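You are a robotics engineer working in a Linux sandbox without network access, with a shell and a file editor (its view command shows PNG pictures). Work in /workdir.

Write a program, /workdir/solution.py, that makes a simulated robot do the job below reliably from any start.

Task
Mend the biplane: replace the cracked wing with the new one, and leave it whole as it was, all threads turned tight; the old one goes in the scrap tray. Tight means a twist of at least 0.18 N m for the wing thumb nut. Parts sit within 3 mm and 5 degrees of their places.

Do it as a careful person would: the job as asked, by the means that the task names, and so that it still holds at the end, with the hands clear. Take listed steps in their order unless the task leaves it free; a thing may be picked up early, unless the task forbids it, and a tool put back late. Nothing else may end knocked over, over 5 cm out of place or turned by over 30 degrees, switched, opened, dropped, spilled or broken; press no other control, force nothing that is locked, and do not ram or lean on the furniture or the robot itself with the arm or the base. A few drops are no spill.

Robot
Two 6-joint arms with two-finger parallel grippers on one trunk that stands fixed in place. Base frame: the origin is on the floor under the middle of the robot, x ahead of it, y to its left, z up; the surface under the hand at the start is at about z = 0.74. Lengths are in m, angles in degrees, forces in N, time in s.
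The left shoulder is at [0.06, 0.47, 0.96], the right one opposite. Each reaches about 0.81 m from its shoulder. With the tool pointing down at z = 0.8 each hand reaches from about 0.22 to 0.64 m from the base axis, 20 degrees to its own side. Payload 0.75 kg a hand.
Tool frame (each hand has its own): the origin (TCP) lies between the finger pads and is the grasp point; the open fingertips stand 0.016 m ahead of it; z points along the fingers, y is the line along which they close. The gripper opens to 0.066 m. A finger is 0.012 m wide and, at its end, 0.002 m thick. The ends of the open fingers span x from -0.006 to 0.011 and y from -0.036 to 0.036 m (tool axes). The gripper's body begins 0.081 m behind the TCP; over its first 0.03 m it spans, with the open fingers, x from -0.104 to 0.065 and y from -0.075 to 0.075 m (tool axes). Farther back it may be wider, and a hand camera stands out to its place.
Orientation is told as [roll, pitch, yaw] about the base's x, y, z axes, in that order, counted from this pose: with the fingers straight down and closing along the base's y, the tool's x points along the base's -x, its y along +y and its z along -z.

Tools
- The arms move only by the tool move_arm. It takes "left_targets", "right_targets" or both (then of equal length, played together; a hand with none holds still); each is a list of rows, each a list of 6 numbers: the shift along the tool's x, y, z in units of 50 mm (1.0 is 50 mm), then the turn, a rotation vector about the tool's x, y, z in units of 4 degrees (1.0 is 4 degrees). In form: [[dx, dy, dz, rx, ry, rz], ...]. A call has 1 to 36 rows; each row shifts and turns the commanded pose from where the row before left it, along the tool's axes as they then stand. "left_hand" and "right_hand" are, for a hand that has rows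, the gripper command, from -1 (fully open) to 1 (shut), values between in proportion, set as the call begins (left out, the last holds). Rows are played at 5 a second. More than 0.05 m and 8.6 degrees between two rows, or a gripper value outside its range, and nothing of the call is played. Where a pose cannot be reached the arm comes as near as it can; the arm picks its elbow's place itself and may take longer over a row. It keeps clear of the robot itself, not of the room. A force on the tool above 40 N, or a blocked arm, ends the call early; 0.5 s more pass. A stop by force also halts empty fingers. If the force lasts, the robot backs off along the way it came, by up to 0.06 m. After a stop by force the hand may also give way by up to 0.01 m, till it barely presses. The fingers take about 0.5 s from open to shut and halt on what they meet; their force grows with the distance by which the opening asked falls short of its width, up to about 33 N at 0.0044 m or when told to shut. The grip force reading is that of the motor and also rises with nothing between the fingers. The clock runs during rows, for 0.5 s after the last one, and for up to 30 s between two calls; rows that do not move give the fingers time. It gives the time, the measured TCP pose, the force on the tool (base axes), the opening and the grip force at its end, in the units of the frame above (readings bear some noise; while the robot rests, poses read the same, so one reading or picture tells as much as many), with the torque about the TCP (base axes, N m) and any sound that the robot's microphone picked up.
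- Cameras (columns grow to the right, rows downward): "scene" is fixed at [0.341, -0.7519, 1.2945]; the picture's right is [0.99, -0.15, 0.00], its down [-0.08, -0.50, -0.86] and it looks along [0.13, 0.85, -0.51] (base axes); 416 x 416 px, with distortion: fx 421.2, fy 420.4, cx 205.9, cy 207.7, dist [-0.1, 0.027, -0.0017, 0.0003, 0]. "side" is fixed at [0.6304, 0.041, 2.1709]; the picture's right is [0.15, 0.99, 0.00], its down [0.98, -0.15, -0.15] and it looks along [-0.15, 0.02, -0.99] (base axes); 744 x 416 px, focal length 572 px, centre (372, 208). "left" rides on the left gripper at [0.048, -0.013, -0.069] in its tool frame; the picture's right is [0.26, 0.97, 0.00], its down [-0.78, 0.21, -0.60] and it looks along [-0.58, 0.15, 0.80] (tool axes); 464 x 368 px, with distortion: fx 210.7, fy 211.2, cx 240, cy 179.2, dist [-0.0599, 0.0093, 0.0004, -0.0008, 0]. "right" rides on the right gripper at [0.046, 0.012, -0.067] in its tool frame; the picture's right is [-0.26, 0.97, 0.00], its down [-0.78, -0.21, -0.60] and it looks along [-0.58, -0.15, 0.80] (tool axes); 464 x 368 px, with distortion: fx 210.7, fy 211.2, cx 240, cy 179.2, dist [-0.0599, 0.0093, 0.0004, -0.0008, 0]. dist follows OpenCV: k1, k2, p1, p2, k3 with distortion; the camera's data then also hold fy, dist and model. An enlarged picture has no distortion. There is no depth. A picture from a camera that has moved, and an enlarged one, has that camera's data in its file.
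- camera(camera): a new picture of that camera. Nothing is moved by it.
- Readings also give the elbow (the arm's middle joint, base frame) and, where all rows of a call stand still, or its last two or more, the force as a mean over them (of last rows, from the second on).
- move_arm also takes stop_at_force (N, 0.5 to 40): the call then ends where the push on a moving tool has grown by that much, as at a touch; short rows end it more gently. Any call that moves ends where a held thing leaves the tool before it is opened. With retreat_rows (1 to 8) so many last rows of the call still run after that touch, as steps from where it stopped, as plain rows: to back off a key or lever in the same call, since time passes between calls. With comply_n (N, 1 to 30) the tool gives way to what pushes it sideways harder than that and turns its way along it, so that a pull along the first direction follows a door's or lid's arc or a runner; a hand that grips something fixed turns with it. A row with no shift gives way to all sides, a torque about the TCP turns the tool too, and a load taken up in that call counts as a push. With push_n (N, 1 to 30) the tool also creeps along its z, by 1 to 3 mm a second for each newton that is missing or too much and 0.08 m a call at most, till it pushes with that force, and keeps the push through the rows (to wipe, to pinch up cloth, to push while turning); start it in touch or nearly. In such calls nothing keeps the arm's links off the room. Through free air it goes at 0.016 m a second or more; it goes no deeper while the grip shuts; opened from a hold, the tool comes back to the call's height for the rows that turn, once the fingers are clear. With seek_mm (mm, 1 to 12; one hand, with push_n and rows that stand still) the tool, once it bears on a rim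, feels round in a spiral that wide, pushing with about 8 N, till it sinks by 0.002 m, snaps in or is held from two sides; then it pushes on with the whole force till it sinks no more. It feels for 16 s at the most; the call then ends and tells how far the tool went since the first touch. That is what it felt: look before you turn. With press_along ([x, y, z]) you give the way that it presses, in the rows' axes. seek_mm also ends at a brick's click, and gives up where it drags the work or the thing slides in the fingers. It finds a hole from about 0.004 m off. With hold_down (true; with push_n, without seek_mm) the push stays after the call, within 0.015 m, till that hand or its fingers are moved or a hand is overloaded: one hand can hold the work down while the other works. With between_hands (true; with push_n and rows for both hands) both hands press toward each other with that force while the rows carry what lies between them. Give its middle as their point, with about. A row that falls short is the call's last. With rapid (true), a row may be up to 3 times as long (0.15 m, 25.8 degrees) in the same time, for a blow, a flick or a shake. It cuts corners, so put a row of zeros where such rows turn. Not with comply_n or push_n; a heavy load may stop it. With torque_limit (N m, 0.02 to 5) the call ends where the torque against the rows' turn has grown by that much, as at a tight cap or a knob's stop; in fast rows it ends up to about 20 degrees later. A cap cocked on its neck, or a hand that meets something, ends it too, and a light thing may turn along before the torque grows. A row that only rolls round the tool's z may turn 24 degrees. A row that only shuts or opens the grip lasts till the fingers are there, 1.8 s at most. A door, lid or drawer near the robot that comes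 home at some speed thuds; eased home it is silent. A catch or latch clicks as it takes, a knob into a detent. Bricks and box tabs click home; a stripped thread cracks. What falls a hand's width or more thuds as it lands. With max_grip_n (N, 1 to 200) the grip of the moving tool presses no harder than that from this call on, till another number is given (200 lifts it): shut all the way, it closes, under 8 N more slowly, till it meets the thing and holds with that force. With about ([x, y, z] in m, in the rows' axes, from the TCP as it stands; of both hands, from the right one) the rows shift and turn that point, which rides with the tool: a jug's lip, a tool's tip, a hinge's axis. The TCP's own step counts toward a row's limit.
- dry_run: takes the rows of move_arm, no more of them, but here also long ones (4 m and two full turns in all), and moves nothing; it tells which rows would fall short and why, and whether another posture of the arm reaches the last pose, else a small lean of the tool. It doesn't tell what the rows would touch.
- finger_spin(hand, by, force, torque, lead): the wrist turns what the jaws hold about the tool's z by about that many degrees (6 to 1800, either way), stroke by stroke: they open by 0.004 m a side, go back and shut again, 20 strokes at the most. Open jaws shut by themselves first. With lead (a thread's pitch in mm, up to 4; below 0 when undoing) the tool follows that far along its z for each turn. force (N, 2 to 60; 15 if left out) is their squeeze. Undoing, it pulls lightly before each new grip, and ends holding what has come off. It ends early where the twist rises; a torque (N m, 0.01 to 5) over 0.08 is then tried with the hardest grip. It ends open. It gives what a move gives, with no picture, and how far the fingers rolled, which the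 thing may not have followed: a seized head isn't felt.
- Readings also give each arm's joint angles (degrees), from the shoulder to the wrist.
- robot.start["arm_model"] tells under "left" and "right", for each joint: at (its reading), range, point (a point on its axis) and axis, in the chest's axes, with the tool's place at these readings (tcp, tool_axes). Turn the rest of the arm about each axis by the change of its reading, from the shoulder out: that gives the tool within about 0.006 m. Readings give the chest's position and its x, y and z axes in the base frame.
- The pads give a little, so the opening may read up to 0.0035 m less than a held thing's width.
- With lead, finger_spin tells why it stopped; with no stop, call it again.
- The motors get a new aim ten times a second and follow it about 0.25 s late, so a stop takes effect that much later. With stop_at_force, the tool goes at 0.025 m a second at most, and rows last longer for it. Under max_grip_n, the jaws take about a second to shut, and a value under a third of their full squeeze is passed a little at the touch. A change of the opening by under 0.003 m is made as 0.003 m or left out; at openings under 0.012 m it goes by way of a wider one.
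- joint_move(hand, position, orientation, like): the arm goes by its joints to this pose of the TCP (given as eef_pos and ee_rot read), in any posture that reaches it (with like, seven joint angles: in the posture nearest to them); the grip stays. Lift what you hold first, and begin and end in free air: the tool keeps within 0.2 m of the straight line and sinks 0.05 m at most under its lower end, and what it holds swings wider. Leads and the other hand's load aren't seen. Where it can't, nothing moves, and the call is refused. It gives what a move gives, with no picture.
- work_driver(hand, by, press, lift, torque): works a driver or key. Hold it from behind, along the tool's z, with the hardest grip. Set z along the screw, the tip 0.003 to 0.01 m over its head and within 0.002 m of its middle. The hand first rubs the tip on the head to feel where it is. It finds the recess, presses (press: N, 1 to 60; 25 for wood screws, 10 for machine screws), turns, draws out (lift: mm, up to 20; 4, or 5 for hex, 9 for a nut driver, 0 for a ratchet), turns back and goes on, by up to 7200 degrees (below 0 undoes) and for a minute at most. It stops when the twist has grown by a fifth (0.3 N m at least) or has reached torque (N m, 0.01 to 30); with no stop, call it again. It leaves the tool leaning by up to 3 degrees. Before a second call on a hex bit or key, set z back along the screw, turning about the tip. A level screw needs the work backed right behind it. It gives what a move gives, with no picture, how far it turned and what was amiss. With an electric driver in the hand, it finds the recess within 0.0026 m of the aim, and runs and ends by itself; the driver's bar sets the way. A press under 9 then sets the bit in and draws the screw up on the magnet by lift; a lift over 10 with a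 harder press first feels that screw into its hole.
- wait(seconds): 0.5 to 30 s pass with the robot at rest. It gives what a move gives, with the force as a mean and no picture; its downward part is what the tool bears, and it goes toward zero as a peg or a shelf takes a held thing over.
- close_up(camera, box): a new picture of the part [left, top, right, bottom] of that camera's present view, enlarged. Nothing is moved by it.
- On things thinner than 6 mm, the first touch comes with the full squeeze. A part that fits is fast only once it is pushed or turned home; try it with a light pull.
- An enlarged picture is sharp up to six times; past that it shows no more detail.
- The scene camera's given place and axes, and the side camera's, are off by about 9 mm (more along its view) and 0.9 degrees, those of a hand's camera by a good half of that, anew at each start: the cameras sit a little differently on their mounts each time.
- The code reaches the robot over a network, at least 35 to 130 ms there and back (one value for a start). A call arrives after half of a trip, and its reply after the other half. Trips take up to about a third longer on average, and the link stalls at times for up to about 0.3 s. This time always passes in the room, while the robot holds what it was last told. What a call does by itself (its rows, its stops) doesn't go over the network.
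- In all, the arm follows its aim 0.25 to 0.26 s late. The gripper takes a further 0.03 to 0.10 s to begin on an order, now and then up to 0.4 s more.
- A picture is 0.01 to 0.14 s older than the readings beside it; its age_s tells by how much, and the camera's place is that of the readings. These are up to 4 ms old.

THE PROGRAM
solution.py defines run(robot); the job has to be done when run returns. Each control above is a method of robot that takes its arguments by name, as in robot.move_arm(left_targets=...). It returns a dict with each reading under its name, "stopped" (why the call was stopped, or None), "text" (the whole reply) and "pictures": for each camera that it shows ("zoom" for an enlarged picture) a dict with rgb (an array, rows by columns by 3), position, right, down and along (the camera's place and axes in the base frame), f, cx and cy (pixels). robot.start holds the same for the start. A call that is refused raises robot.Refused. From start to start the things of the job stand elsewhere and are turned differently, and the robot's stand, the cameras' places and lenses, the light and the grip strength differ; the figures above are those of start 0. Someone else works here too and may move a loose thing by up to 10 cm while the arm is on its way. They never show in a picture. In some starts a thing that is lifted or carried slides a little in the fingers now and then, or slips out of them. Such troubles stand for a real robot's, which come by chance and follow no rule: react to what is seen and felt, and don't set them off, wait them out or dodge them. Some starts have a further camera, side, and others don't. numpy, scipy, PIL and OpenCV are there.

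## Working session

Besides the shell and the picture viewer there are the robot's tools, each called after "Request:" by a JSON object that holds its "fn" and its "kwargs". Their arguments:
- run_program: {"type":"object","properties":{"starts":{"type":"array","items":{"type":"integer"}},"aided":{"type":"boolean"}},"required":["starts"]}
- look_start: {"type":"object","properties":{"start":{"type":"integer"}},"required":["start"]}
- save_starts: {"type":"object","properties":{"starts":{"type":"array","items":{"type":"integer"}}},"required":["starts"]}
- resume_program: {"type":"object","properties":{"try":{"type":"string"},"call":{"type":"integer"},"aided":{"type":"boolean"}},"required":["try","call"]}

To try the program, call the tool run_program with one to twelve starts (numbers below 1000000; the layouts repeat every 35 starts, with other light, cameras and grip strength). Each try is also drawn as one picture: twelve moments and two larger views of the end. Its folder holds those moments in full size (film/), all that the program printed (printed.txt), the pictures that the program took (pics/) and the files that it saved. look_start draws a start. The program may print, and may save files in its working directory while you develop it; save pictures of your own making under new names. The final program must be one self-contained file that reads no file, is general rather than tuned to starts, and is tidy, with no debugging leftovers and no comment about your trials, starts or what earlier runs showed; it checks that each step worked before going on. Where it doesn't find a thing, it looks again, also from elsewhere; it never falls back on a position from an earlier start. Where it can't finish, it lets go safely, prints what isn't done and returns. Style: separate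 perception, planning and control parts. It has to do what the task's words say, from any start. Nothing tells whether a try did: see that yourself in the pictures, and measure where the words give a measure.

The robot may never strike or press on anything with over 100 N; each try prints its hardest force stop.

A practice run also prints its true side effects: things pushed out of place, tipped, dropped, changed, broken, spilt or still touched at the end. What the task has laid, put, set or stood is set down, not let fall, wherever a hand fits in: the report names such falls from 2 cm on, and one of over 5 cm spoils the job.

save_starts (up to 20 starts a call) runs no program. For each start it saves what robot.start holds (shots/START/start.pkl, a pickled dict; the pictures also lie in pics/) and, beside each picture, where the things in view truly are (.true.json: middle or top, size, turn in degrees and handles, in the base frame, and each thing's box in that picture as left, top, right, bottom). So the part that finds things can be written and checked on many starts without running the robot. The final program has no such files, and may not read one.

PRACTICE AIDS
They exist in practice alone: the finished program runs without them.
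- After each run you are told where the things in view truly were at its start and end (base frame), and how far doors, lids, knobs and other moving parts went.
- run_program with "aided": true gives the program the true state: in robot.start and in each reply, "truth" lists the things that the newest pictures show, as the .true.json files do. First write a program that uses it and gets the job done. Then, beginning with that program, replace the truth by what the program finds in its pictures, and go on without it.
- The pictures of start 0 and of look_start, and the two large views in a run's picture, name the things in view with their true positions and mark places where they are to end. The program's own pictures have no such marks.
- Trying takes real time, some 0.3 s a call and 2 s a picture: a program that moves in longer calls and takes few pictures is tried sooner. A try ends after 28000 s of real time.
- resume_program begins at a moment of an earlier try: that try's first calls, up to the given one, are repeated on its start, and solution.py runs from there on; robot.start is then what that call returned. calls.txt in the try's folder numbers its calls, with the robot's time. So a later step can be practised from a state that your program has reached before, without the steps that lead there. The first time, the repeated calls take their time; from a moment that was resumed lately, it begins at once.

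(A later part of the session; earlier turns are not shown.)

```bash
cd /workdir; cat src/k_hand.py src/j_arm.py src/b_setbacks.py
```

```text
class Link:
    """The connection to the robot; keeps the newest readings."""

    def __init__(self, robot):
        self.robot, self.start, self.readings = robot, robot.start, robot.start

    def call(self, name, **arguments):
        try:
            reply = getattr(self.robot, name)(**arguments)
        except self.robot.Refused as refusal:
            raise Setback(f"the robot refused {name}: {refusal}")
        if "left_eef_pos" in reply:
            self.readings = reply
        return reply

    def picture(self, camera, box=None):
        if box is None:
            return View(self.call("camera", camera=camera)["pictures"][camera])
        return View(self.call("close_up", camera=camera, box=[int(side) for side in box])["pictures"]["zoom"])


MOST_ROWS, ROW_SHIFT, ROW_TURN = 36, 0.049, np.radians(8.5)
ROW_UNITS = np.array([0.05] * 3 + [np.radians(4.0)] * 3)
STILL = np.zeros(6)

# How far each joint trails its aim: by friction when it turns, and under the arm's weight.
FRICTION = np.radians([0.1, 0.8, 0.43, 0.13, 0.17, 0.16])
SAG_SHOULDER, SAG_ELBOW = np.radians([-0.76, -0.62, -0.27]), np.radians([0.0, -0.48, 0.0])
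JOINT_STIFFNESS, WRIST_STIFFNESS = 220.0, 0.175  # N m a radian, N m a degree
TAP = np.array([0.0025, 0.0025, 0.006])


class Hand:
    """Moves one tool to true poses, through the errors of its readings and the friction of its joints."""

    def __init__(self, link, world, side):
        self.link, self.world, self.side = link, world, side
        self.arm = Kinematics(link.start, side)
        self.sign = np.sign(self.arm.shoulder[1])
        self.load, self.load_pose, self.load_width = None, None, 0.0
        self._joints = (None, None)
        self.aim = self.command(self.joints())
        view = View(link.start["pictures"][side])
        self.mount = find_mount(view, self.reading("width"), inverse(self.read_pose()) @ view.given)

    def reading(self, name):
        return self.link.readings[f"{self.side}_{name}"]

    def read_pose(self):
        rotation = Rotation.from_euler("xyz", self.reading("ee_rot"), degrees=True).as_matrix()
        return pose(rotation @ TOOL_DOWN, self.reading("eef_pos"))

    def joints(self):
        if self._joints[0] is not self.link.readings:
            seed = np.radians(self.reading("joint angles"))[JOINTS]
            self._joints = (self.link.readings, self.arm.inverse(self.read_pose(), seed))
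        return self._joints[1]

    def pose(self, errors=None, joints=None):
        """Where the tool truly is, as far as is known."""
        errors = self.world.arm_errors(self.side) if errors is None else errors
        joints = self.joints() if joints is None else joints
        return self.arm.forward(joints + errors[:6]) @ from_vector(errors[6:])

    def wrist_roll(self, goal=None):
        """How far the wrist is rolled about the tool's z, now or at a pose."""
        joints = self.joints() if goal is None else self.joints_for(goal)
        return float(np.degrees(joints[5]) * self.arm.roll_sign)

    def miss(self, goal):
        return difference(goal, self.pose())

    def joints_for(self, goal):
        """The joint readings at which the tool truly has this pose."""
        errors = self.world.arm_errors(self.side)
        return self.arm.posture(goal @ inverse(from_vector(errors[6:]))) - errors[:6]

    def reaches(self, goal, margin=0.0):
        joints = self.joints_for(goal)
        return norm(difference(goal, self.pose(joints=joints))) < 1e-3 and self.arm.allows(joints, margin)

    def keeps_off_robot(self, goals):
        """Whether the arm keeps clear of the robot itself on its way through these poses."""
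        postures = list(np.linspace(self.joints(), self.joints_for(goals[0]), 10))
        postures += [self.joints_for(goal) for goal in goals[1:]]
        aims = [self.aim] + [self.command(joints) for joints in postures]
        rows = [(to_vector(inverse(a) @ b) / ROW_UNITS).tolist() for a, b in zip(aims, aims[1:])]
        return "would meet" not in self.link.call("dry_run", **{f"{self.side}_targets": rows})["text"]

    def radius(self, point):
        return norm((point - self.arm.shoulder)[:2])

    def outward(self, point):
        """The level direction from the shoulder to a point."""
        return turn("z", bearing(point - self.arm.shoulder))[:3, 0]

    def aside(self, distance):
        """The sideways shift of the tool after which its camera sees past a load to what was under it."""
        return shift(y=-distance * np.sign(self.mount[1, 3]))

    def within_reach(self, goal, margin=0.5):
        """The pose, drawn toward the shoulder as far as it takes to reach it."""
        for distance in np.arange(0.0, 0.3, 0.01):
            nearer = shift(*-distance * self.outward(goal[:3, 3])) @ goal
            if self.reaches(nearer, margin):
                return nearer
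        return goal

    def follow(self, aims):
        """Take the aim through these poses; tells whether it got to the last."""
        rows, last = [], self.aim
        for aim in aims:
            start, step = last, to_vector(inverse(last) @ aim)
            parts = int(max(norm(step[:3]) / ROW_SHIFT, norm(step[3:]) / ROW_TURN)) + 1
            for k in range(1, parts + 1):
                following = start @ from_vector(step * k / parts)
                rows.append(to_vector(inverse(last) @ following))
                last = following
        return self.play(rows)

    def play(self, rows, **options):
        """Play rows of shifts and rotation vectors; tells whether they ran to their end."""
        for first in range(0, len(rows), MOST_ROWS):
            batch = np.array(rows[first:first + MOST_ROWS])
            reply = self.link.call("move_arm", **{f"{self.side}_targets": (batch / ROW_UNITS).tolist()}, **options)
            for row in batch:
                self.aim = self.aim @ from_vector(row)
            cut_short = bool(reply["stopped"]) or "out of reach" in reply["text"]
            if cut_short:
                trace("CUT", extra(reply))  #DEV
                self.aim = self.command(self.joints()) @ turn("z", self.twist() / WRIST_STIFFNESS * bool(self.load))
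            if self.load and self.reading("width") < max(self.load_width - 8 * MM, 1.5 * MM):
                part, self.load = self.load, None
                raise Dropped(part, self.pose() @ self.load_pose)
            if cut_short:
                return False
        return True

    def command(self, joints, directions=0.0):
        """The aim that brings the joints to these angles when they turn in these directions."""
        levers = np.sin(np.cumsum(joints[[1, 2, 4]]))
        sag = np.array([0, SAG_SHOULDER @ levers, SAG_ELBOW @ levers, 0, 0, 0])
        return self.arm.forward(joints + sag + FRICTION * directions)

    def correct_aim(self, shortfall):
        """The arm's own aim wanders from the sum of the rows; take it to lag by these joint angles."""
        self.aim = self.arm.forward(self.arm.inverse(self.aim, self.joints()) - shortfall)

    def path(self, target, step):
        """Joint angles along a straight line of the tool."""
        start = self.joints()
        ends = [self.arm.forward(joints)[:3, 3] for joints in (start, target)]
        turns = [self.arm.forward(start + (target - start) * t) for t in np.linspace(0, 1, 5)]
        angle = sum(norm(difference(a, b)[3:]) for a, b in zip(turns, turns[1:]))
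        count = int(max(norm(ends[1] - ends[0]) / step, angle / np.radians(7.5))) + 1
        path = []
        for t in np.arange(count + 1) / count:
            blend = start + (target - start) * t
            path.append(self.arm.inverse(pose(self.arm.forward(blend)[:3, :3], ends[0] * (1 - t) + ends[1] * t), blend))
        return path

    def glide(self, goal, step, learning):
        """Go straight to a pose, putting this share of what it misses down to the aim; tells whether it got near."""
        if not self.reaches(goal):
            raise Setback(f"the {self.side} hand does not reach {goal[:3, 3].round(3)}")
        path = self.path(self.joints_for(goal), step)
        directions = [np.clip((b - a) * (len(path) - 1) / np.radians(0.15), -1, 1) for a, b in zip(path, path[1:])]
        aims = [self.command(joints, way) for joints, way in zip(path[1:], directions)]
        arrived = self.follow(aims + [aims[-1], self.command(path[-1])]) and norm(self.miss(goal)[:3]) < 0.02
        trace("move", self.side, goal[:3, 3] * 1000, self.miss(goal) * S6, self.reading("ft_force"))  #DEV
        if arrived:
            self.correct_aim(learning * abs(directions[-1]) * np.clip(path[-1] - self.joints(), -0.03, 0.03))
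        return arrived

    def move(self, goal, step=0.03, learning=0.3):
        """Go to a pose through free air."""
        if not self.glide(goal, step, learning):
            raise Setback(f"the {self.side} hand was held up on its way")

    def ease(self, goal, step=0.005):
        """Go slowly toward a pose, as far as what the tool or its load meets will let it."""
        self.glide(goal, step, learning=0.0)

    def rise(self, height):
        """Go straight up into free air, where the tool can only be off because the aim has wandered."""
        goal = self.within_reach(at_height(self.pose(), height))
        if self.pose()[2, 3] < height - 0.01 and not self.glide(goal, 0.03, 0.3):
            self.aim = self.command(self.joints())
            self.move(goal)

    def travel(self, goal, height):
        """Go to a pose, or as near as the arm reaches, by way of this height unless it is close by."""
        way = self.miss(goal)
        if norm(way[:2]) + 0.1 * norm(way[3:]) > 0.025:
            self.rise(height)
            if goal[2, 3] < height - 0.01:
                self.move(self.within_reach(at_height(goal, height)), step=0.045)
        self.move(self.within_reach(goal))

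    def servo(self, goal, tolerance, rise=MM, twist=1.0, tries=12, point=(0.0, 0.0, 0.0)):
        """Tap the arm through its joints' friction till this point of the tool is where it belongs.

        The tool's pose comes from the function `goal`. Tells whether it got there.
        """
        axes = turn("z", bearing(self.pose()[:3, 3] - self.arm.shoulder))[:3, :3]
        limits = np.array([tolerance, tolerance, rise])
        strength, before, moves = np.ones(3), None, 0
        for count in range(tries + 3):
            error = (apply(goal(), point) - apply(self.pose(), point)) @ axes
            twisted = moves < 3 and abs(self.miss(goal())[3:]).max() > np.radians(twist)
            off = abs(error) > limits
            far = (abs(error) > limits + 2 * MM).any()
            if count >= tries + 2 * far or far and moves == 4 or not (off.any() or twisted):
                break
            if twisted or far:
                self.move(goal(), learning=0.5)
                before, moves = None, moves + 1
                continue
            if before is not None:
                progress = np.where(abs(before) > limits, 1 - error / (before + 1e-9), 1.0)
                strength *= np.where(progress < 0.3, 1.25, np.where(progress > 1.5, 0.75, 1.0))
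                self.aim = shift(*(axes @ (-0.3 * error * (progress < 0.3)))) @ self.aim
            tap = off * np.sign(error) * np.minimum((TAP + 0.5 * abs(error)) * strength, 3 * TAP)
            centre = shift(*(axes @ (off * error))) @ self.command(self.joints())
            self.follow([shift(*(axes @ tap)) @ centre, centre])
            before = error
        trace("servo FAILED" if off.any() else "servo", count, moves, error * 1000, np.degrees(self.miss(goal())[3:]))  #DEV
        return not off.any()

    def before_dip(self, goal, hover):
        """A pose about this far above the goal, as near the present height as may be, from which a dip ends there."""
        depth = np.clip(self.pose()[2, 3] - goal[2, 3], hover - MM, hover + MM)
        joints = self.joints_for(goal)
        joints[1] += depth / self.arm.forward(joints, True)[1][2, 1]
        return self.pose(joints=joints)

    def dip(self, depth):
        """Sink by the shoulder alone, which keeps the tool from straying sideways; it gives way to what it meets."""
        joints = self.joints()
        shoulder = np.eye(6)[1]
        angle = -depth / self.arm.forward(joints, True)[1][2, 1]
        aims = [self.command(joints + shoulder * angle * t, shoulder * np.sign(angle))
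                for t in (0.0, 0.25, 0.5, 0.75, 1.0, 1.0)]
        self.follow(aims)

    def press(self, joints, force):
        """Lean straight down with about this force, from the posture of these joints; the wrist keeps its roll."""
        per_newton = -self.arm.forward(joints, True)[1][2] * (0, 1, 1, 0, 0, 0) / JOINT_STIFFNESS
        end = self.arm.inverse(self.command(joints), joints) + force * per_newton
        for _ in range(2):
            start = self.arm.inverse(self.aim, self.joints())
            end[5] = start[5]
            self.follow([self.arm.forward(start + (end - start) * t) for t in (1 / 3, 2 / 3, 1)])
            lacking = force - self.push()
            if abs(lacking) < 4.5:
                return
            trace("PRESS", force, self.push(), self.reading("ft_force"))  #DEV
            self.correct_aim(0.6 * lacking * per_newton)

    def push(self):
        """How hard the tool presses down, less the shoulder's friction, which also reads as an outward force."""
        force = np.array(self.reading("ft_force"))
        return force[2] - 0.3 * force @ self.outward(self.pose()[:3, 3])

    def roll(self, degrees, rate=23.5, **options):
        """Turn the tool about its own axis, by `rate` degrees a row; tells whether it turned all the way."""
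        count = int(abs(degrees) / rate) + 1
        return self.play([[0, 0, 0, 0, 0, np.radians(degrees / count)]] * count, **options)

    def twist(self):
        """The torque with which the wrist rolls the tool, by its motor."""
        return -float(np.dot(self.reading("torque"), self.read_pose()[:3, 2]))

    def grip(self, part, place, width=None):
        """Shut the fingers on a part that has this pose."""
        self.load_width = width or part.width
        self.set_grip(0.0)
        if abs(self.reading("width") - self.load_width) > 4 * MM:
            self.set_grip(min(self.load_width + 0.024, OPEN))
            raise Setback(f"the fingers did not close on the {part.name}")
        self.load, self.load_pose = part, inverse(self.pose()) @ place

    def let_go(self, width=OPEN):
        self.load = None
        self.set_grip(width)

    def set_grip(self, width):
        self.play([STILL], **{f"{self.side}_hand": float(np.clip(1 - 2 * width / OPEN, -1, 1))})


# =============================================================================
# Control: kinematics and motion of one hand
# =============================================================================

JOINTS = [0, 1, 3, 4, 5, 6]
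STRAIGHT_ELBOW = np.radians(14.0)


class Kinematics:
    """Forward and inverse kinematics of one arm, from the model that the robot gives."""

    def __init__(self, start, side):
        model = start["arm_model"][side]
        chest = pose(orthonormal(np.array(start["chest axes"], float).T), start["chest position"])
        self.at = np.radians(model["at"])[JOINTS]
        self.limits = np.radians(model["range"])[JOINTS]
        self.points = apply(chest, np.array(model["point"])[JOINTS])
        axes = np.array(model["axis"])[JOINTS] @ chest[:3, :3].T
        self.axes = axes / np.linalg.norm(axes, axis=1)[:, None]
        self.tool = chest @ pose(orthonormal(np.array(model["tool_axes"]).T), model["tcp"])
        self.shoulder = self.points[1]
        self.roll_sign = np.sign(self.axes[5] @ self.tool[:3, 2])
        self.hand_length = norm(self.tool[:3, 3] - self.points[4])

    def forward(self, joints, with_jacobian=False):
        chain, axes, points = np.eye(4), [], []
        for axis, point, angle in zip(self.axes, self.points, joints - self.at):
            axes.append(chain[:3, :3] @ axis)
            points.append(apply(chain, point))
            rotation = cv2.Rodrigues(axis * angle)[0]
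            chain = chain @ pose(rotation, point - rotation @ point)
        tool = chain @ self.tool
        if not with_jacobian:
            return tool
        return tool, np.vstack([np.cross(axes, tool[:3, 3] - np.array(points)).T, np.transpose(axes)])

    def inverse(self, goal, seed):
        joints = np.array(seed, float)
        for _ in range(40):
            tool, jacobian = self.forward(joints, True)
            error = difference(goal, tool)
            if abs(error).max() < 2e-6:
                break
            step = np.linalg.solve(jacobian.T @ jacobian + 1e-6 * np.eye(6), jacobian.T @ error)
            joints += step * min(1.0, 0.4 / abs(step).max())
            joints[2] = max(joints[2], STRAIGHT_ELBOW)
        return joints

    def posture(self, goal):
        """The elbow-up joint angles for a pose, with the wrist bent its usual way."""
        wrist = goal[:3, 3] - self.hand_length * goal[:3, 2] - self.shoulder
        base = np.arctan2(wrist[1], wrist[0]) * np.sign(self.axes[0, 2])
        seed = np.r_[base, np.radians([25.0, 80.0, 0.0, 75.0, 0.0])]
        tool = self.forward(seed)
        seed[5] = np.radians(yaw_of(inverse(tool) @ goal)) * self.roll_sign
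        joints = self.inverse(goal, seed)
        joints[3:] = wrap(joints[3:], 2 * np.pi)
        if joints[4] < 0:
            joints[3:] = wrap(joints[3:] * (1, -1, 1) + (np.pi, 0, np.pi), 2 * np.pi)
        return self.inverse(goal, joints)

    def allows(self, joints, margin=0.0):
        slack = np.radians(1.0 + margin)
        inside = (joints > self.limits[:, 0] + slack).all() and (joints < self.limits[:, 1] - slack).all()
        return bool(inside and joints[2] > STRAIGHT_ELBOW + 4 * slack)


# =============================================================================
# What may go wrong
# =============================================================================

class Setback(Exception):
    """A step did not work."""


class Lost(Setback):
    """A thing is not where it was last seen."""

    def __init__(self, thing, last_place, why="is not where it was last seen"):
        super().__init__(f"the {thing.name} {why}")
        self.thing, self.last_place = thing, last_place


class Dropped(Lost):
    """A part has left the fingers, and it is not known how it lies."""

    def __init__(self, part, last_place, why="slipped out of the fingers"):
        super().__init__(part, last_place, why)


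class DeadEnd(Setback):
    """A search or a remedy has failed in spite of many tries."""


# A computation that odd data has upset is dealt with like any other step that did not work.
TROUBLES = Setback, ValueError, LookupError, QhullError
```

View /workdir/runs/054_start140/film.png

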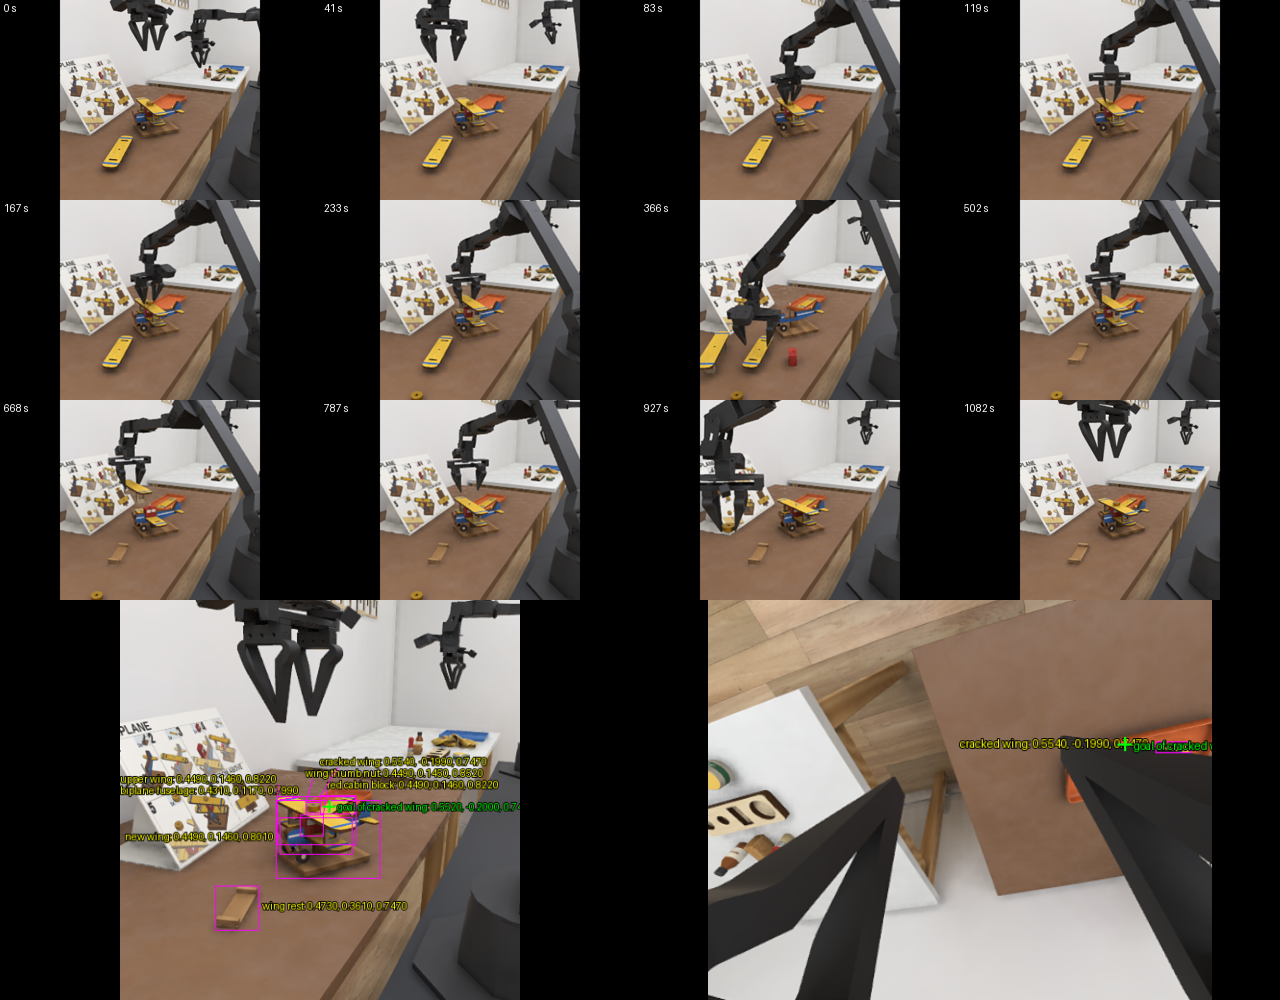

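```bash
cd /workdir; wc -l runs/054_start140/calls.txt; head -5 runs/054_start140/calls.txt; grep -n -i -E "stop|block|reach|force" runs/054_start140/calls.txt | head -30; ls runs/054_start140/pics | wc -l; cat src/z_dev.py; cat e_run.py; cat key.sh; cat build.sh
```

```text
716 runs/054_start140/calls.txt
1 3.0 s move_arm
2 4.6 s move_arm
3 6.2 s move_arm
4 6.2 s camera
5 8.2 s move_arm
378
import pickle, sys, time, io, zlib, base64
np.set_printoptions(precision=2, suppress=True, linewidth=200)
S6=np.array([1000,1000,1000,57.3,57.3,57.3])
LOG = []; BASE=[0]; TRUTH = {}; FIRST=[0]; LAST=[99]; AIDED=[False]; BLOB=None
OUT = open('out.txt', 'w')
COUNT=[0];CAP=[99]
def trace(*a):
    print(len(LOG)+BASE[0], *a, file=OUT, flush=True)
    COUNT[0]+=a[0]=='SETBACK'
    if COUNT[0]>CAP[0] or CAP[0]<99 and len(LOG)>850: CAP[0]=99;raise RuntimeError('practice cap')
_call = Link.call
def _logged(self, name, **k):
    r = _call(self, name, **k)
    keep = dict(r) if name in('camera','close_up') else {a:b for a,b in r.items() if a!='pictures'}
    LOG.append((len(LOG) + 1+BASE[0], name, k, keep, {a: b for a, b in self.readings.items() if a != 'pictures'}))
    for t in r.get('truth') or []:
        if 'centre' in t: TRUTH[t['name']] = t
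    x=extra(r) if name=='move_arm' else ''
    if any(w in x.lower() for w in('sound','heard','thud','click','crack')): trace('TEXT',x)
    return r
Link.call = _logged
NAMES={'biplane':'biplane fuselage','cabin':'red cabin block','thumb nut':'wing thumb nut'}
def truth(name):
    t = TRUTH[NAMES.get(name,name)]; return flat(t['centre'][0], t['centre'][1], t['foot_top_z'][1], t['yaw'])
def extra(r):
    return ' | '.join(l for l in r['text'].split('\n') if not l.startswith(('left_', 'right_', 'chest', 'time', 'left joints', 'right joints')))
def tt(*names): trace('   truth',[(n,TRUTH[n]['centre'],TRUTH[n]['yaw'],TRUTH[n]['tilt']) for n in names or TRUTH if n in TRUTH])
def probe(hand,part,tag):
    if not AIDED[0]: return
    hand.link.picture(hand.side)
    t=TRUTH.get(NAMES.get(part.name,part.name));f=TRUTH.get('biplane fuselage')
    if t and f:
        F=flat(*f['centre'],f['yaw']);d=apply(inverse(F),t['centre'])*1000-(0,-33.6,0)
        trace('PROBE',tag,part.name,'off',d[:2].round(1),'z',t['foot_top_z'],'yaw',wrap(t['yaw']-f['yaw'],180),'tilt',t['tilt'],'plane',f['centre'],f['yaw'],f['tilt'])
class Dump(pickle.Pickler):
    def persistent_id(self,o):
        if isinstance(o,type) and globals().get(o.__name__) is o and o.__module__==Job.__module__: return o.__name__
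        if o is self.robot: return 'robot'
        if isinstance(o,dict) and 'rgb' in o: return 'none'
class Load(pickle.Unpickler):
    def persistent_load(self,n): return self.robot if n=='robot' else None if n=='none' else globals()[n]
def skip(job,number,name):
    if number<FIRST[0] or number>LAST[0]: return True
    trace('=====',number,name,'t',job.link.readings['time'])
    save(job,number,number)
    return False
def report_found(job,thing):
    p=job.world.place(thing);t=TRUTH.get(NAMES.get(thing.name,thing.name),{})
    trace('FOUND',thing.name,p[:3,3]*1000,round(yaw_of(p)),round(tilt_of(p)),'truth',[t.get(k) for k in('centre','yaw','tilt','foot_top_z')])
def report_guess(s,T,p):
    t=TRUTH.get(NAMES.get(T.part.name,T.part.name),{})
    trace('GUESS',T.part.name,'centre',(apply(p,(0,0,-T.part.height/2))*1000).round(),'yaw',round(yaw_of(p)),'tilt',round(np.degrees(np.arccos(np.clip(p[2,2],-1,1)))),'match',round(float(T.match(p)),2),'truth',[t.get(k) for k in('centre','yaw','tilt')])
    save(JOB[0],f'g{len(LOG)+BASE[0]}',99)
JOB=[None]
def save(job,tag,number):
    f=open(f'ck_{tag}.pkl','wb');pickle.dump((len(LOG)+BASE[0],number),f);d=Dump(f);d.robot=job.link.robot;d.dump((job,TRUTH));f.close()
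def run(robot):
    AIDED[0]='truth' in robot.start
    for t in robot.start.get('truth', []):
        if 'centre' in t: TRUTH[t['name']] = t
    try:
        if BLOB:
            f=io.BytesIO(zlib.decompress(base64.b64decode(BLOB)));BASE[0],FIRST[0]=pickle.load(f);l=Load(f);l.robot=robot;job,T=l.load();job.link.readings=robot.start
            for k,v in T.items(): TRUTH.setdefault(k,v)
        else: job=Job(robot)
        JOB[0]=job
        if BLOB:
            for a,b in zip(job.kit.things,Kit().things): a.shape=b.shape;a.floors=getattr(b,'floors',None)
            job.salvage=Salvage(job.handler)
            for h in job.hands: h.load_width=h.load.width if h.load else 0.0
        experiment(job)
    except Exception:
        import traceback; trace(traceback.format_exc()); print('EXC',traceback.format_exc().split('\n')[-2])
    finally: pickle.dump((robot.start, LOG), open('log.pkl', 'wb'))
def experiment(job):
    job.run()
grep -E "#####|GUESS|FOUND|SETBACK|regrasp|polish|gripped|land|level\?|refine|faces|candidate|CUT|TEXT|Error|File|spot|=====$2" runs/$1*/out.txt | awk '!($2=="regrasp" && last=="regrasp"){print} {last=$2}' | cut -c1-190
cat src/[a-z]_*.py blob.txt e.py > solution.py
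```

```bash
cd /workdir; cat src/b_kit.py
```

```text
# =============================================================================
# The kit: shapes of the things, in millimetres. A part's origin is the middle
# of the hole in its top face, with x along the wings' span and y to the tail.
# =============================================================================

TABLE = 0.74

# Weights of red, green and blue under which an edge shows best.
YELLOW, RED, BLUE = (0.4, 0.4, -0.8), (0.7, -0.9, 0.2), (-0.6, 0.0, 0.6)
SILVER, ORANGE, GREY = (-0.3, 0.0, 1.0), (1.0, -0.5, -0.5), (0.45, 0.35, 0.2)


def segment(a, b, side, colour, step=2.0, trim=0.8):
    """Samples of a straight edge: point, tangent, the side on which the colour is stronger, the colour."""
    a, b = np.array(a, float), np.array(b, float)
    length = norm(b - a)
    tangent = (b - a) / length
    count = max(1, round((length - 2 * trim) / step))
    along = trim + (np.arange(count) + 0.5) / count * (length - 2 * trim)
    side = np.array(side, float) - tangent * (tangent @ side)
    return [np.r_[(a + tangent * d) * MM, tangent, side / norm(side), colour] for d in along]


def arc(radius, z, degrees, outward, colour):
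    """Samples of a level circle about the origin."""
    return [np.r_[radius * c * MM, radius * s * MM, z * MM, -s, c, 0, outward * c, outward * s, 0, colour]
            for c, s in zip(np.cos(np.radians(degrees)), np.sin(np.radians(degrees)))]


def hole_edges(radius, colour, z=0.0):
    return arc(radius, z, np.arange(0, 360, 20), 1, colour)


def rounded(half_x, half_y, radius):
    """The corners of a rounded rectangle, counter-clockwise."""
    corners = []
    for quarter, (a, b) in enumerate(((1, 1), (-1, 1), (-1, -1), (1, -1))):
        for angle in np.radians(90 * quarter + np.array([0, 30, 60, 90])):
            corners.append((a * (half_x - radius) + radius * np.cos(angle),
                            b * (half_y - radius) + radius * np.sin(angle)))
    return np.array(corners)


def block(x, y, z):
    """The corners, in metres, of a box with these three ranges."""
    return np.array([(a, b, c) for a in x for b in y for c in z]) * MM


def outline_edges(outline, colour, step, z=0.0):
    """Samples of each side of a level, counter-clockwise polygon."""
    return [segment((*a, z), (*b, z), (a[1] - b[1], b[0] - a[0], 0), colour, step, 0.4)
            for a, b in zip(outline, np.roll(outline, -1, 0))]


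def prism(outline, height):
    return np.array([(x, y, z) for x, y in outline for z in (0, -height)]) * MM


def spots(points, normal, area):
    """Samples of a surface: the point, the outward normal, and the area that each stands for."""
    return [np.r_[np.array(point) * MM, normal, area * MM ** 2] for point in points]


def face_spots(outline, z, facing, step, hole=3.0):
    """Samples of a level face that looks up (1) or down (-1), with a hole in its middle."""
    xs, ys = (np.arange(-half + half / round(half / step) / 2, half, half / round(half / step))
              for half in outline.max(0))
    sides = ConvexHull(outline).equations
    points = [(x, y, z) for x in xs for y in ys if max(sides @ (x, y, 1)) < 0 and np.hypot(x, y) > hole]
    return spots(points, (0, 0, facing), (xs[1] - xs[0]) * (ys[1] - ys[0]))


def wall_spots(outline, top, bottom, step):
    """Samples of the walls of a prism."""
    samples = []
    for a, b in zip(outline, np.roll(outline, -1, 0)):
        length = norm(b - a)
        counts = int(length / step) + 1, int((top - bottom) / step) + 1
        along, up = ((np.arange(count) + 0.5) / count for count in counts)
        points = [(*(a + (b - a) * s), bottom + (top - bottom) * t) for s in along for t in up]
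        samples += spots(points, np.r_[b[1] - a[1], a[0] - b[0], 0] / length, length * (top - bottom) / len(points))
    return samples


class Shape:
    """What a thing looks like: a level patch of its paint, the convex solids that it fills, and its edges.

    The first solid is the painted one. A part also has a `skin`: samples of its painted faces and, with areas
    below zero, of its unpainted marks; `pinches`: the point, direction and width of ways to grip it; and `rests`:
    its directions that may point up when it lies on a level surface.
    """

    skin, pinches, rests, reversible = None, (), (), False

    def __init__(self, paint, patch, solids, samples=(), symmetry=180.0, patch_height=0.0):
        self.paint, self.patch, self.patch_height = paint, patch * MM, patch_height * MM
        self.solids, self.samples, self.symmetry = solids, np.array(samples), symmetry

    def edges(self, eye):
        """The edges that show from this point."""
        return self.samples

    def fine_yaws(self):
        """The turns to try round a good guess; a near-round thing may have any."""
        return np.arange(-15, 15, 3) if self.symmetry < 90 else (0, -1.5, 1.5, -3, 3)


class Wing(Shape):
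    """A board with rounded tips, a stripe near each, and fine rib lines that show from close by."""

    RIBS_SHOW_WITHIN = 0.14

    def __init__(self, half_span, strutted, cracked_at=np.inf):
        edges, ribs = hole_edges(3.3, YELLOW), []
        for a in (1, -1):
            for b in (1, -1):
                edges += segment((0, b * 23, 0), (a * (half_span - 22), b * 23, 0), (0, -b, 0), YELLOW, step=3)
                middle = np.array([a * (half_span - 15), b * 8, 0])
                tip = [middle + 15 * np.array([a * np.cos(t), b * np.sin(t), 0]) for t in np.radians([0, 30, 60])]
                for p, q in zip(tip, tip[1:]):
                    edges += segment(p, q, middle - p, YELLOW)
                for x in (a * 22 + b * 0.55, a * 40 + b * 0.55):
                    ribs += segment((x, -21, 0), (x, 21, 0), (b, 0, 0), YELLOW, step=5)
                if not strutted:
                    slot_side = a * (62 + b * 3.4)
                    edges += segment((slot_side, -12.4, 0), (slot_side, 12.4, 0), (a * b, 0, 0), YELLOW)
                    edges += segment((a * 58.6, b * 12.4, 0), (a * 65.4, b * 12.4, 0), (0, b, 0), YELLOW)
            edges += segment((a * half_span, -8, 0), (a * half_span, 8, 0), (-a, 0, 0), YELLOW)
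            for inset, side in ((22.35, -a), (13.5, a)):
                x = a * (half_span - inset)
                edges += segment((x, -20.5, 0), (x, 20.5, 0), (side, 0, 0), YELLOW)
        solids = [block((-half_span, half_span), (-23, 23), (-6, 0))]
        skin, self.reversible = [], not strutted
        self.rests = [(0, 0, 1), (0, 0, -1), (0, 36, 8)] if strutted else [(0, 0, 1), (0, 1, 0)]
        for z, facing in ((0, 1), (-6, -1)):
            skin += face_spots(rounded(half_span, 23, 15), z, facing, 5.5)
            stripes = [(a * (half_span - 18), y, z) for a in (1, -1) for y in range(-15, 16, 6)]
            skin += spots(stripes, (0, 0, facing), -100)
        self.pinches = [((x, 0, -3), (0, 1, 0), 46) for x in (0, 28, -28, 80, -80)]
        self.pinches += [((x, y, -3), (0, 0, 1), 6) for x in (20, -20, 80, -80) for y in (13, -13)]
        for x in (-62, 62) * strutted:
            strut, tab = block((x - 3, x + 3), (-15, 15), (-42, -6)), block((x - 3, x + 3), (-12, 12), (-48, -42))
            solids.append(np.vstack([strut, tab]))
            skin += spots([(x, y, z) for y in (-11, 11) for z in (-8, -14, -20)], (0, 0, -1), -120)
            self.pinches += [((x, y, -39), (1, 0, 0), 6) for y in (-9, 0, 9)]
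        self.skin = np.array(skin)
        edges, self.ribs = (np.array([sample for sample in samples if sample[0] < cracked_at * MM])
                            for samples in (edges, ribs))
        symmetry = 360.0 if np.isfinite(cracked_at) else 180.0
        super().__init__("yellow", rounded(half_span, 23, 15), solids, edges, symmetry)

    def edges(self, eye):
        close = np.linalg.norm(self.ribs[:, :3] - eye, axis=1) < self.RIBS_SHOW_WITHIN
        return np.vstack([self.samples, self.ribs[close]])


class Nut(Shape):
    """A twelve-sided knob on a collar."""

    def __init__(self):
        angles = np.radians(np.arange(0, 360, 30))
        knob, collar = (radius * np.c_[np.cos(angles), np.sin(angles)] for radius in (14.05, 7.5))
        edges = sum(outline_edges(knob, YELLOW, 1.6), hole_edges(3.15, YELLOW))
        super().__init__("yellow", knob, [prism(knob, 8), prism(collar, 13)], edges, symmetry=30.0)
        self.from_below = np.array(sum(outline_edges(knob, YELLOW, 1.6, -8), hole_edges(3.15, YELLOW, -13)))
        self.rests = [(0, 0, 1), (0, 0, -1), (*knob[0] + knob[1], 0)]
        skin = face_spots(knob, 0, 1, 2.5) + face_spots(knob, -8, -1, 2.5, hole=7.5) + face_spots(collar, -13, -1, 2.5)
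        skin += wall_spots(knob, 0, -8, 3) + wall_spots(collar, -8, -13, 4)
        for z, facing in ((0, 1), (-13, -1)):
            skin += spots([(x, y, z) for x in (-1.2, 1.2) for y in (-1.2, 1.2)], (0, 0, facing), -15)
        self.skin = np.array(skin)
        self.pinches = [((0, 0, z), (np.cos(angle), np.sin(angle), 0), 28)
                        for angle in angles[:6] + np.radians(15) for z in (-4, -6)]

    def edges(self, eye):
        return self.samples if eye[2] > 0 else self.from_below


class Tray(Shape):
    """A shallow tray with walls that lean outward, known by its silhouette."""

    def __init__(self):
        rim = rounded(135.5, 60.5, 12)
        walls = [block((s * 130, s * 135), (-60, 60), (-22, 0)) for s in (1, -1)]
        walls += [block((-135, 135), (s * 55, s * 60), (-22, 0)) for s in (1, -1)]
        super().__init__("orange", rim, walls)
        self.tops, self.feet = outline_edges(rim, ORANGE, 6, -1), outline_edges(rounded(132, 57, 9), ORANGE, 6, -20)

    def edges(self, eye):
        edges = []
        for top, foot in zip(self.tops, self.feet):
            outward = np.cross(top[0][3:6], top[0][:3] - foot[0][:3])
            edges += foot if (eye - top[0][:3]) @ outward > 0 else top
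        return np.array(edges)


class Cabin(Shape):
    """A block with a rounded top edge, known by its silhouette."""

    FILLET = 1.7 * MM

    def __init__(self):
        outline = rounded(12.1, 22.65, 4.1)
        super().__init__("red", outline, [prism(outline, 36)], hole_edges(3.0, RED, z=-1.6))
        self.tops, self.feet = (outline_edges(outline, RED, 1.5, z) for z in (0, -36))
        self.corners = [segment((*p, 0), (*p, -36), (*-p, 0), RED, 3, 3) for p in outline]
        box = np.array([(12, 22), (-12, 22), (-12, -22), (12, -22)])
        skin = face_spots(box, 0, 1, 3.5) + face_spots(box, -36, -1, 3.5) + wall_spots(box, 0, -36, 4)
        for side in (1, -1):
            skin += spots([(12 * side, y, z) for y in (-14, -6, 6, 14) for z in (-9, -14)], (side, 0, 0), -100)
        self.skin = np.array(skin)
        self.rests = [(0, 0, 1), (0, 0, -1), (1, 0, 0), (0, 1, 0)]
        self.pinches = [((x, 0, z), (0, 1, 0), 45) for x, z in ((0, -18), (0, -9), (0, -27), (6, -18), (-6, -18))]
        self.pinches += [((0, y, z), (1, 0, 0), 24) for y, z in ((0, -18), (0, -9), (0, -27), (12, -18), (-12, -18))]
        self.pinches += [((0, y, -18), (0, 0, 1), 36) for y in (0, 13, -13)]

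    def edges(self, eye):
        facing = [(eye - side[0][:3]) @ side[0][6:9] < 0 for side in self.tops]
        tops, others = [], list(self.samples)
        for k, faces_eye in enumerate(facing):
            tops += [] if faces_eye else self.tops[k]
            others += (self.feet[k] if faces_eye else []) + (self.corners[k] if faces_eye != facing[k - 1] else [])
        tops = np.array(tops)
        outward = np.cross(tops[:, 3:6], eye - tops[:, :3])
        tops[:, :3] += self.FILLET * (tops[:, 6:9] - (0, 0, 1) + outward / np.linalg.norm(outward, axis=1)[:, None])
        return np.vstack([tops, others])


class Fuselage(Shape):
    """The origin is at the foot of the stud, on the floor of the notch that takes the lower wing."""

    def __init__(self):
        tailplane = np.array([(43, 112), (43, 127), (-43, 127), (-43, 112), (-9, 100), (9, 100)])
        solids = [prism(tailplane, 5) + (0, 0, 17.6 * MM),
                  block((-9, 9), (-56, -23.5), (-10, 21.8)), block((-9, 9), (23.5, 98), (-10, 21.8)),
                  block((-9, 9), (105, 132), (10, 50)), block((-3, 3), (-3, 3), (0, 59)),
                  block((-36, 36), (-65, -57), (5, 25)), block((-55, 55), (-51, 100), (-58, -46)),
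                  block((-34, 34), (-50, -22), (-46, -14)), block((-9, 9), (-24, 90), (-46, -2))]
        super().__init__("yellow", tailplane, solids, symmetry=360.0, patch_height=17.6)
        self.flanks = {}
        for s in (1, -1):
            x, tops = s * 8.9, ((-50, -26), (26, 92))
            near, far = segment((x, -21, 0), (x, 21, 0), (0, 0, -1), BLUE), []
            for front, back in tops:
                near += segment((x, front, 21.8), (x, back, 21.8), (s, 0, -1), BLUE)
                far += segment((x, front, 21.8), (x, back, 21.8), (s, 0, 0), GREY, step=4)
            for y in (-23.5, 23.5):
                near += segment((x, y, 3), (x, y, 20), (0, y, 0), BLUE, step=1.5)
            tail = segment((s * 24, 127.2, 17.6), (s * 38, 127.2, 17.6), (0, -1, 0), YELLOW, step=1.5)
            tail += segment((s * 16, 102.7, 17.6), (s * 37, 110.5, 17.6), (0, 1, 0), YELLOW)
            tail += segment((s * 43.5, 113, 17.6), (s * 43.5, 121, 17.6), (-s, 0, 0), YELLOW)
            self.flanks[s] = near, far, tail

    def edges(self, eye):
        edges = []
        for s, (near, far, tail) in self.flanks.items():
            edges += tail + (near if s * eye[0] > 20 * MM else far if s * eye[0] < 9 * MM else [])
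        toward, fan = bearing(eye), np.linspace(-75, 75, 9)
        edges += arc(3, 49, toward + fan, -1, SILVER) + arc(3, 57.8, toward + 180 + fan, -1, SILVER)
        for angle in np.radians([toward - 90, toward + 90]):
            rim = 3 * np.array([np.cos(angle), np.sin(angle), 0])
            edges += segment(rim + (0, 0, 49), rim + (0, 0, 57), -rim, SILVER, step=1.0)
        return np.array(edges)


class Fingers:
    """The fingers at an opening, in the tool's frame."""

    LINES = (((8.52, 2.51, 15.0), (13.19, 12.45, -8.0), (1, 0.3, 0.3), 2.0),
             ((8.0, 0.05, 16.06), (-1.0, -0.1, 15.9), (0, -1, 0.3), 1.0),
             ((-2.47, 0.19, 13.0), (-21.63, 5.55, -40.0), (-0.5, -1, 0.3), 3.0))
    CORNERS = ((8.5, 0, 16), (8.5, 2.5, 16), (-2, 0, 16), (-2, 2.5, 16), (20, 26, -40), (20, 60, -50),
               (-30, 7, -62), (-30, 60, -62), (-22, 5, -40))

    def __init__(self, opening):
        self.samples, self.solids = [], []
        gap = np.array([0, opening / MM / 2, 0])
        for mirror in np.array([(1, 1, 1), (1, -1, 1)]):
            self.solids.append((self.CORNERS + gap) * mirror * MM)
            for a, b, side, step in self.LINES:
                self.samples += segment((a + gap) * mirror, (b + gap) * mirror, side * mirror, GREY, step, 0.5)

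    def edges(self, eye):
        return np.array(self.samples)


class Thing:
    """A thing of the job: the height of its origin, and the thing that it is mounted on."""

    def __init__(self, name, shape, level):
        self.name, self.shape, self.level, self.carrier = name, shape, level, None


class Part(Thing):
    """A thing that goes on the stud, with its top at `seat` above the table and a hole `bore` long.

    With its top at `gate` it enters the notch, the slots or the thread.
    It is held across `width`, with the TCP `aside` from its hole and the fingertips `depth` under its top,
    but no lower than the one of its `floors` that it lies on.
    """

    def __init__(self, name, shape, seat, gate, height, bore, width, aside, depth):
        super().__init__(name, shape, TABLE + seat * MM)
        self.seat, self.gate = self.level, TABLE + gate * MM
        self.height, self.bore, self.width, self.aside, self.depth = np.array([height, bore, width, aside, depth]) * MM
        self.floors = [TABLE]


STUD_TIP, NOTCH_FLOOR, PLANE_MIDDLE = TABLE + 0.117, TABLE + 0.058, np.array([0.0, 0.034, 0.0])
REST_TOP, TRAY_RIM, TRAY_FLOOR = TABLE + 0.014, TABLE + 0.022, TABLE + 0.004
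WING_REST = block((-55, 55), (-17, 17), (-20, -6))  # in the frame of the wing that lies on it


class Kit:
    def __init__(self):
        self.plane = Thing("biplane", Fuselage(), NOTCH_FLOOR)
        self.tray = Thing("scrap tray", Tray(), TRAY_RIM)
        self.old_wing = Part("cracked wing", Wing(100, False, cracked_at=38), 64, 86, 6, 6, 46, 28, 17)
        self.new_wing = Part("new wing", Wing(100, False), 64, 86, 6, 6, 46, 28, 17)
        self.cabin = Part("cabin", Cabin(), 100, 116, 36, 36, 45, 3, 16.5)
        self.upper_wing = Part("upper wing", Wing(112, True), 106, 112, 48, 6, 46, 28, 17)
        self.nut = Part("thumb nut", Nut(), 119, 125, 13, 13, 28, 0, 15)
        self.parts = [self.old_wing, self.new_wing, self.cabin, self.upper_wing, self.nut]
        self.wings = [self.old_wing, self.new_wing, self.upper_wing]
        self.things = [self.plane, self.tray] + self.parts
        self.new_wing.level = REST_TOP + self.new_wing.height
        self.old_wing.floors.append(TRAY_FLOOR)
        self.new_wing.floors.append(REST_TOP)
        self.nut.floors.append(self.upper_wing.seat + 1.2 * MM)
        for part in (self.old_wing, self.cabin, self.upper_wing, self.nut):
            part.carrier = self.plane

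    def mounted(self):
        """The parts on the plane, from the bottom up."""
        return [part for part in self.parts if part.carrier is self.plane]
```

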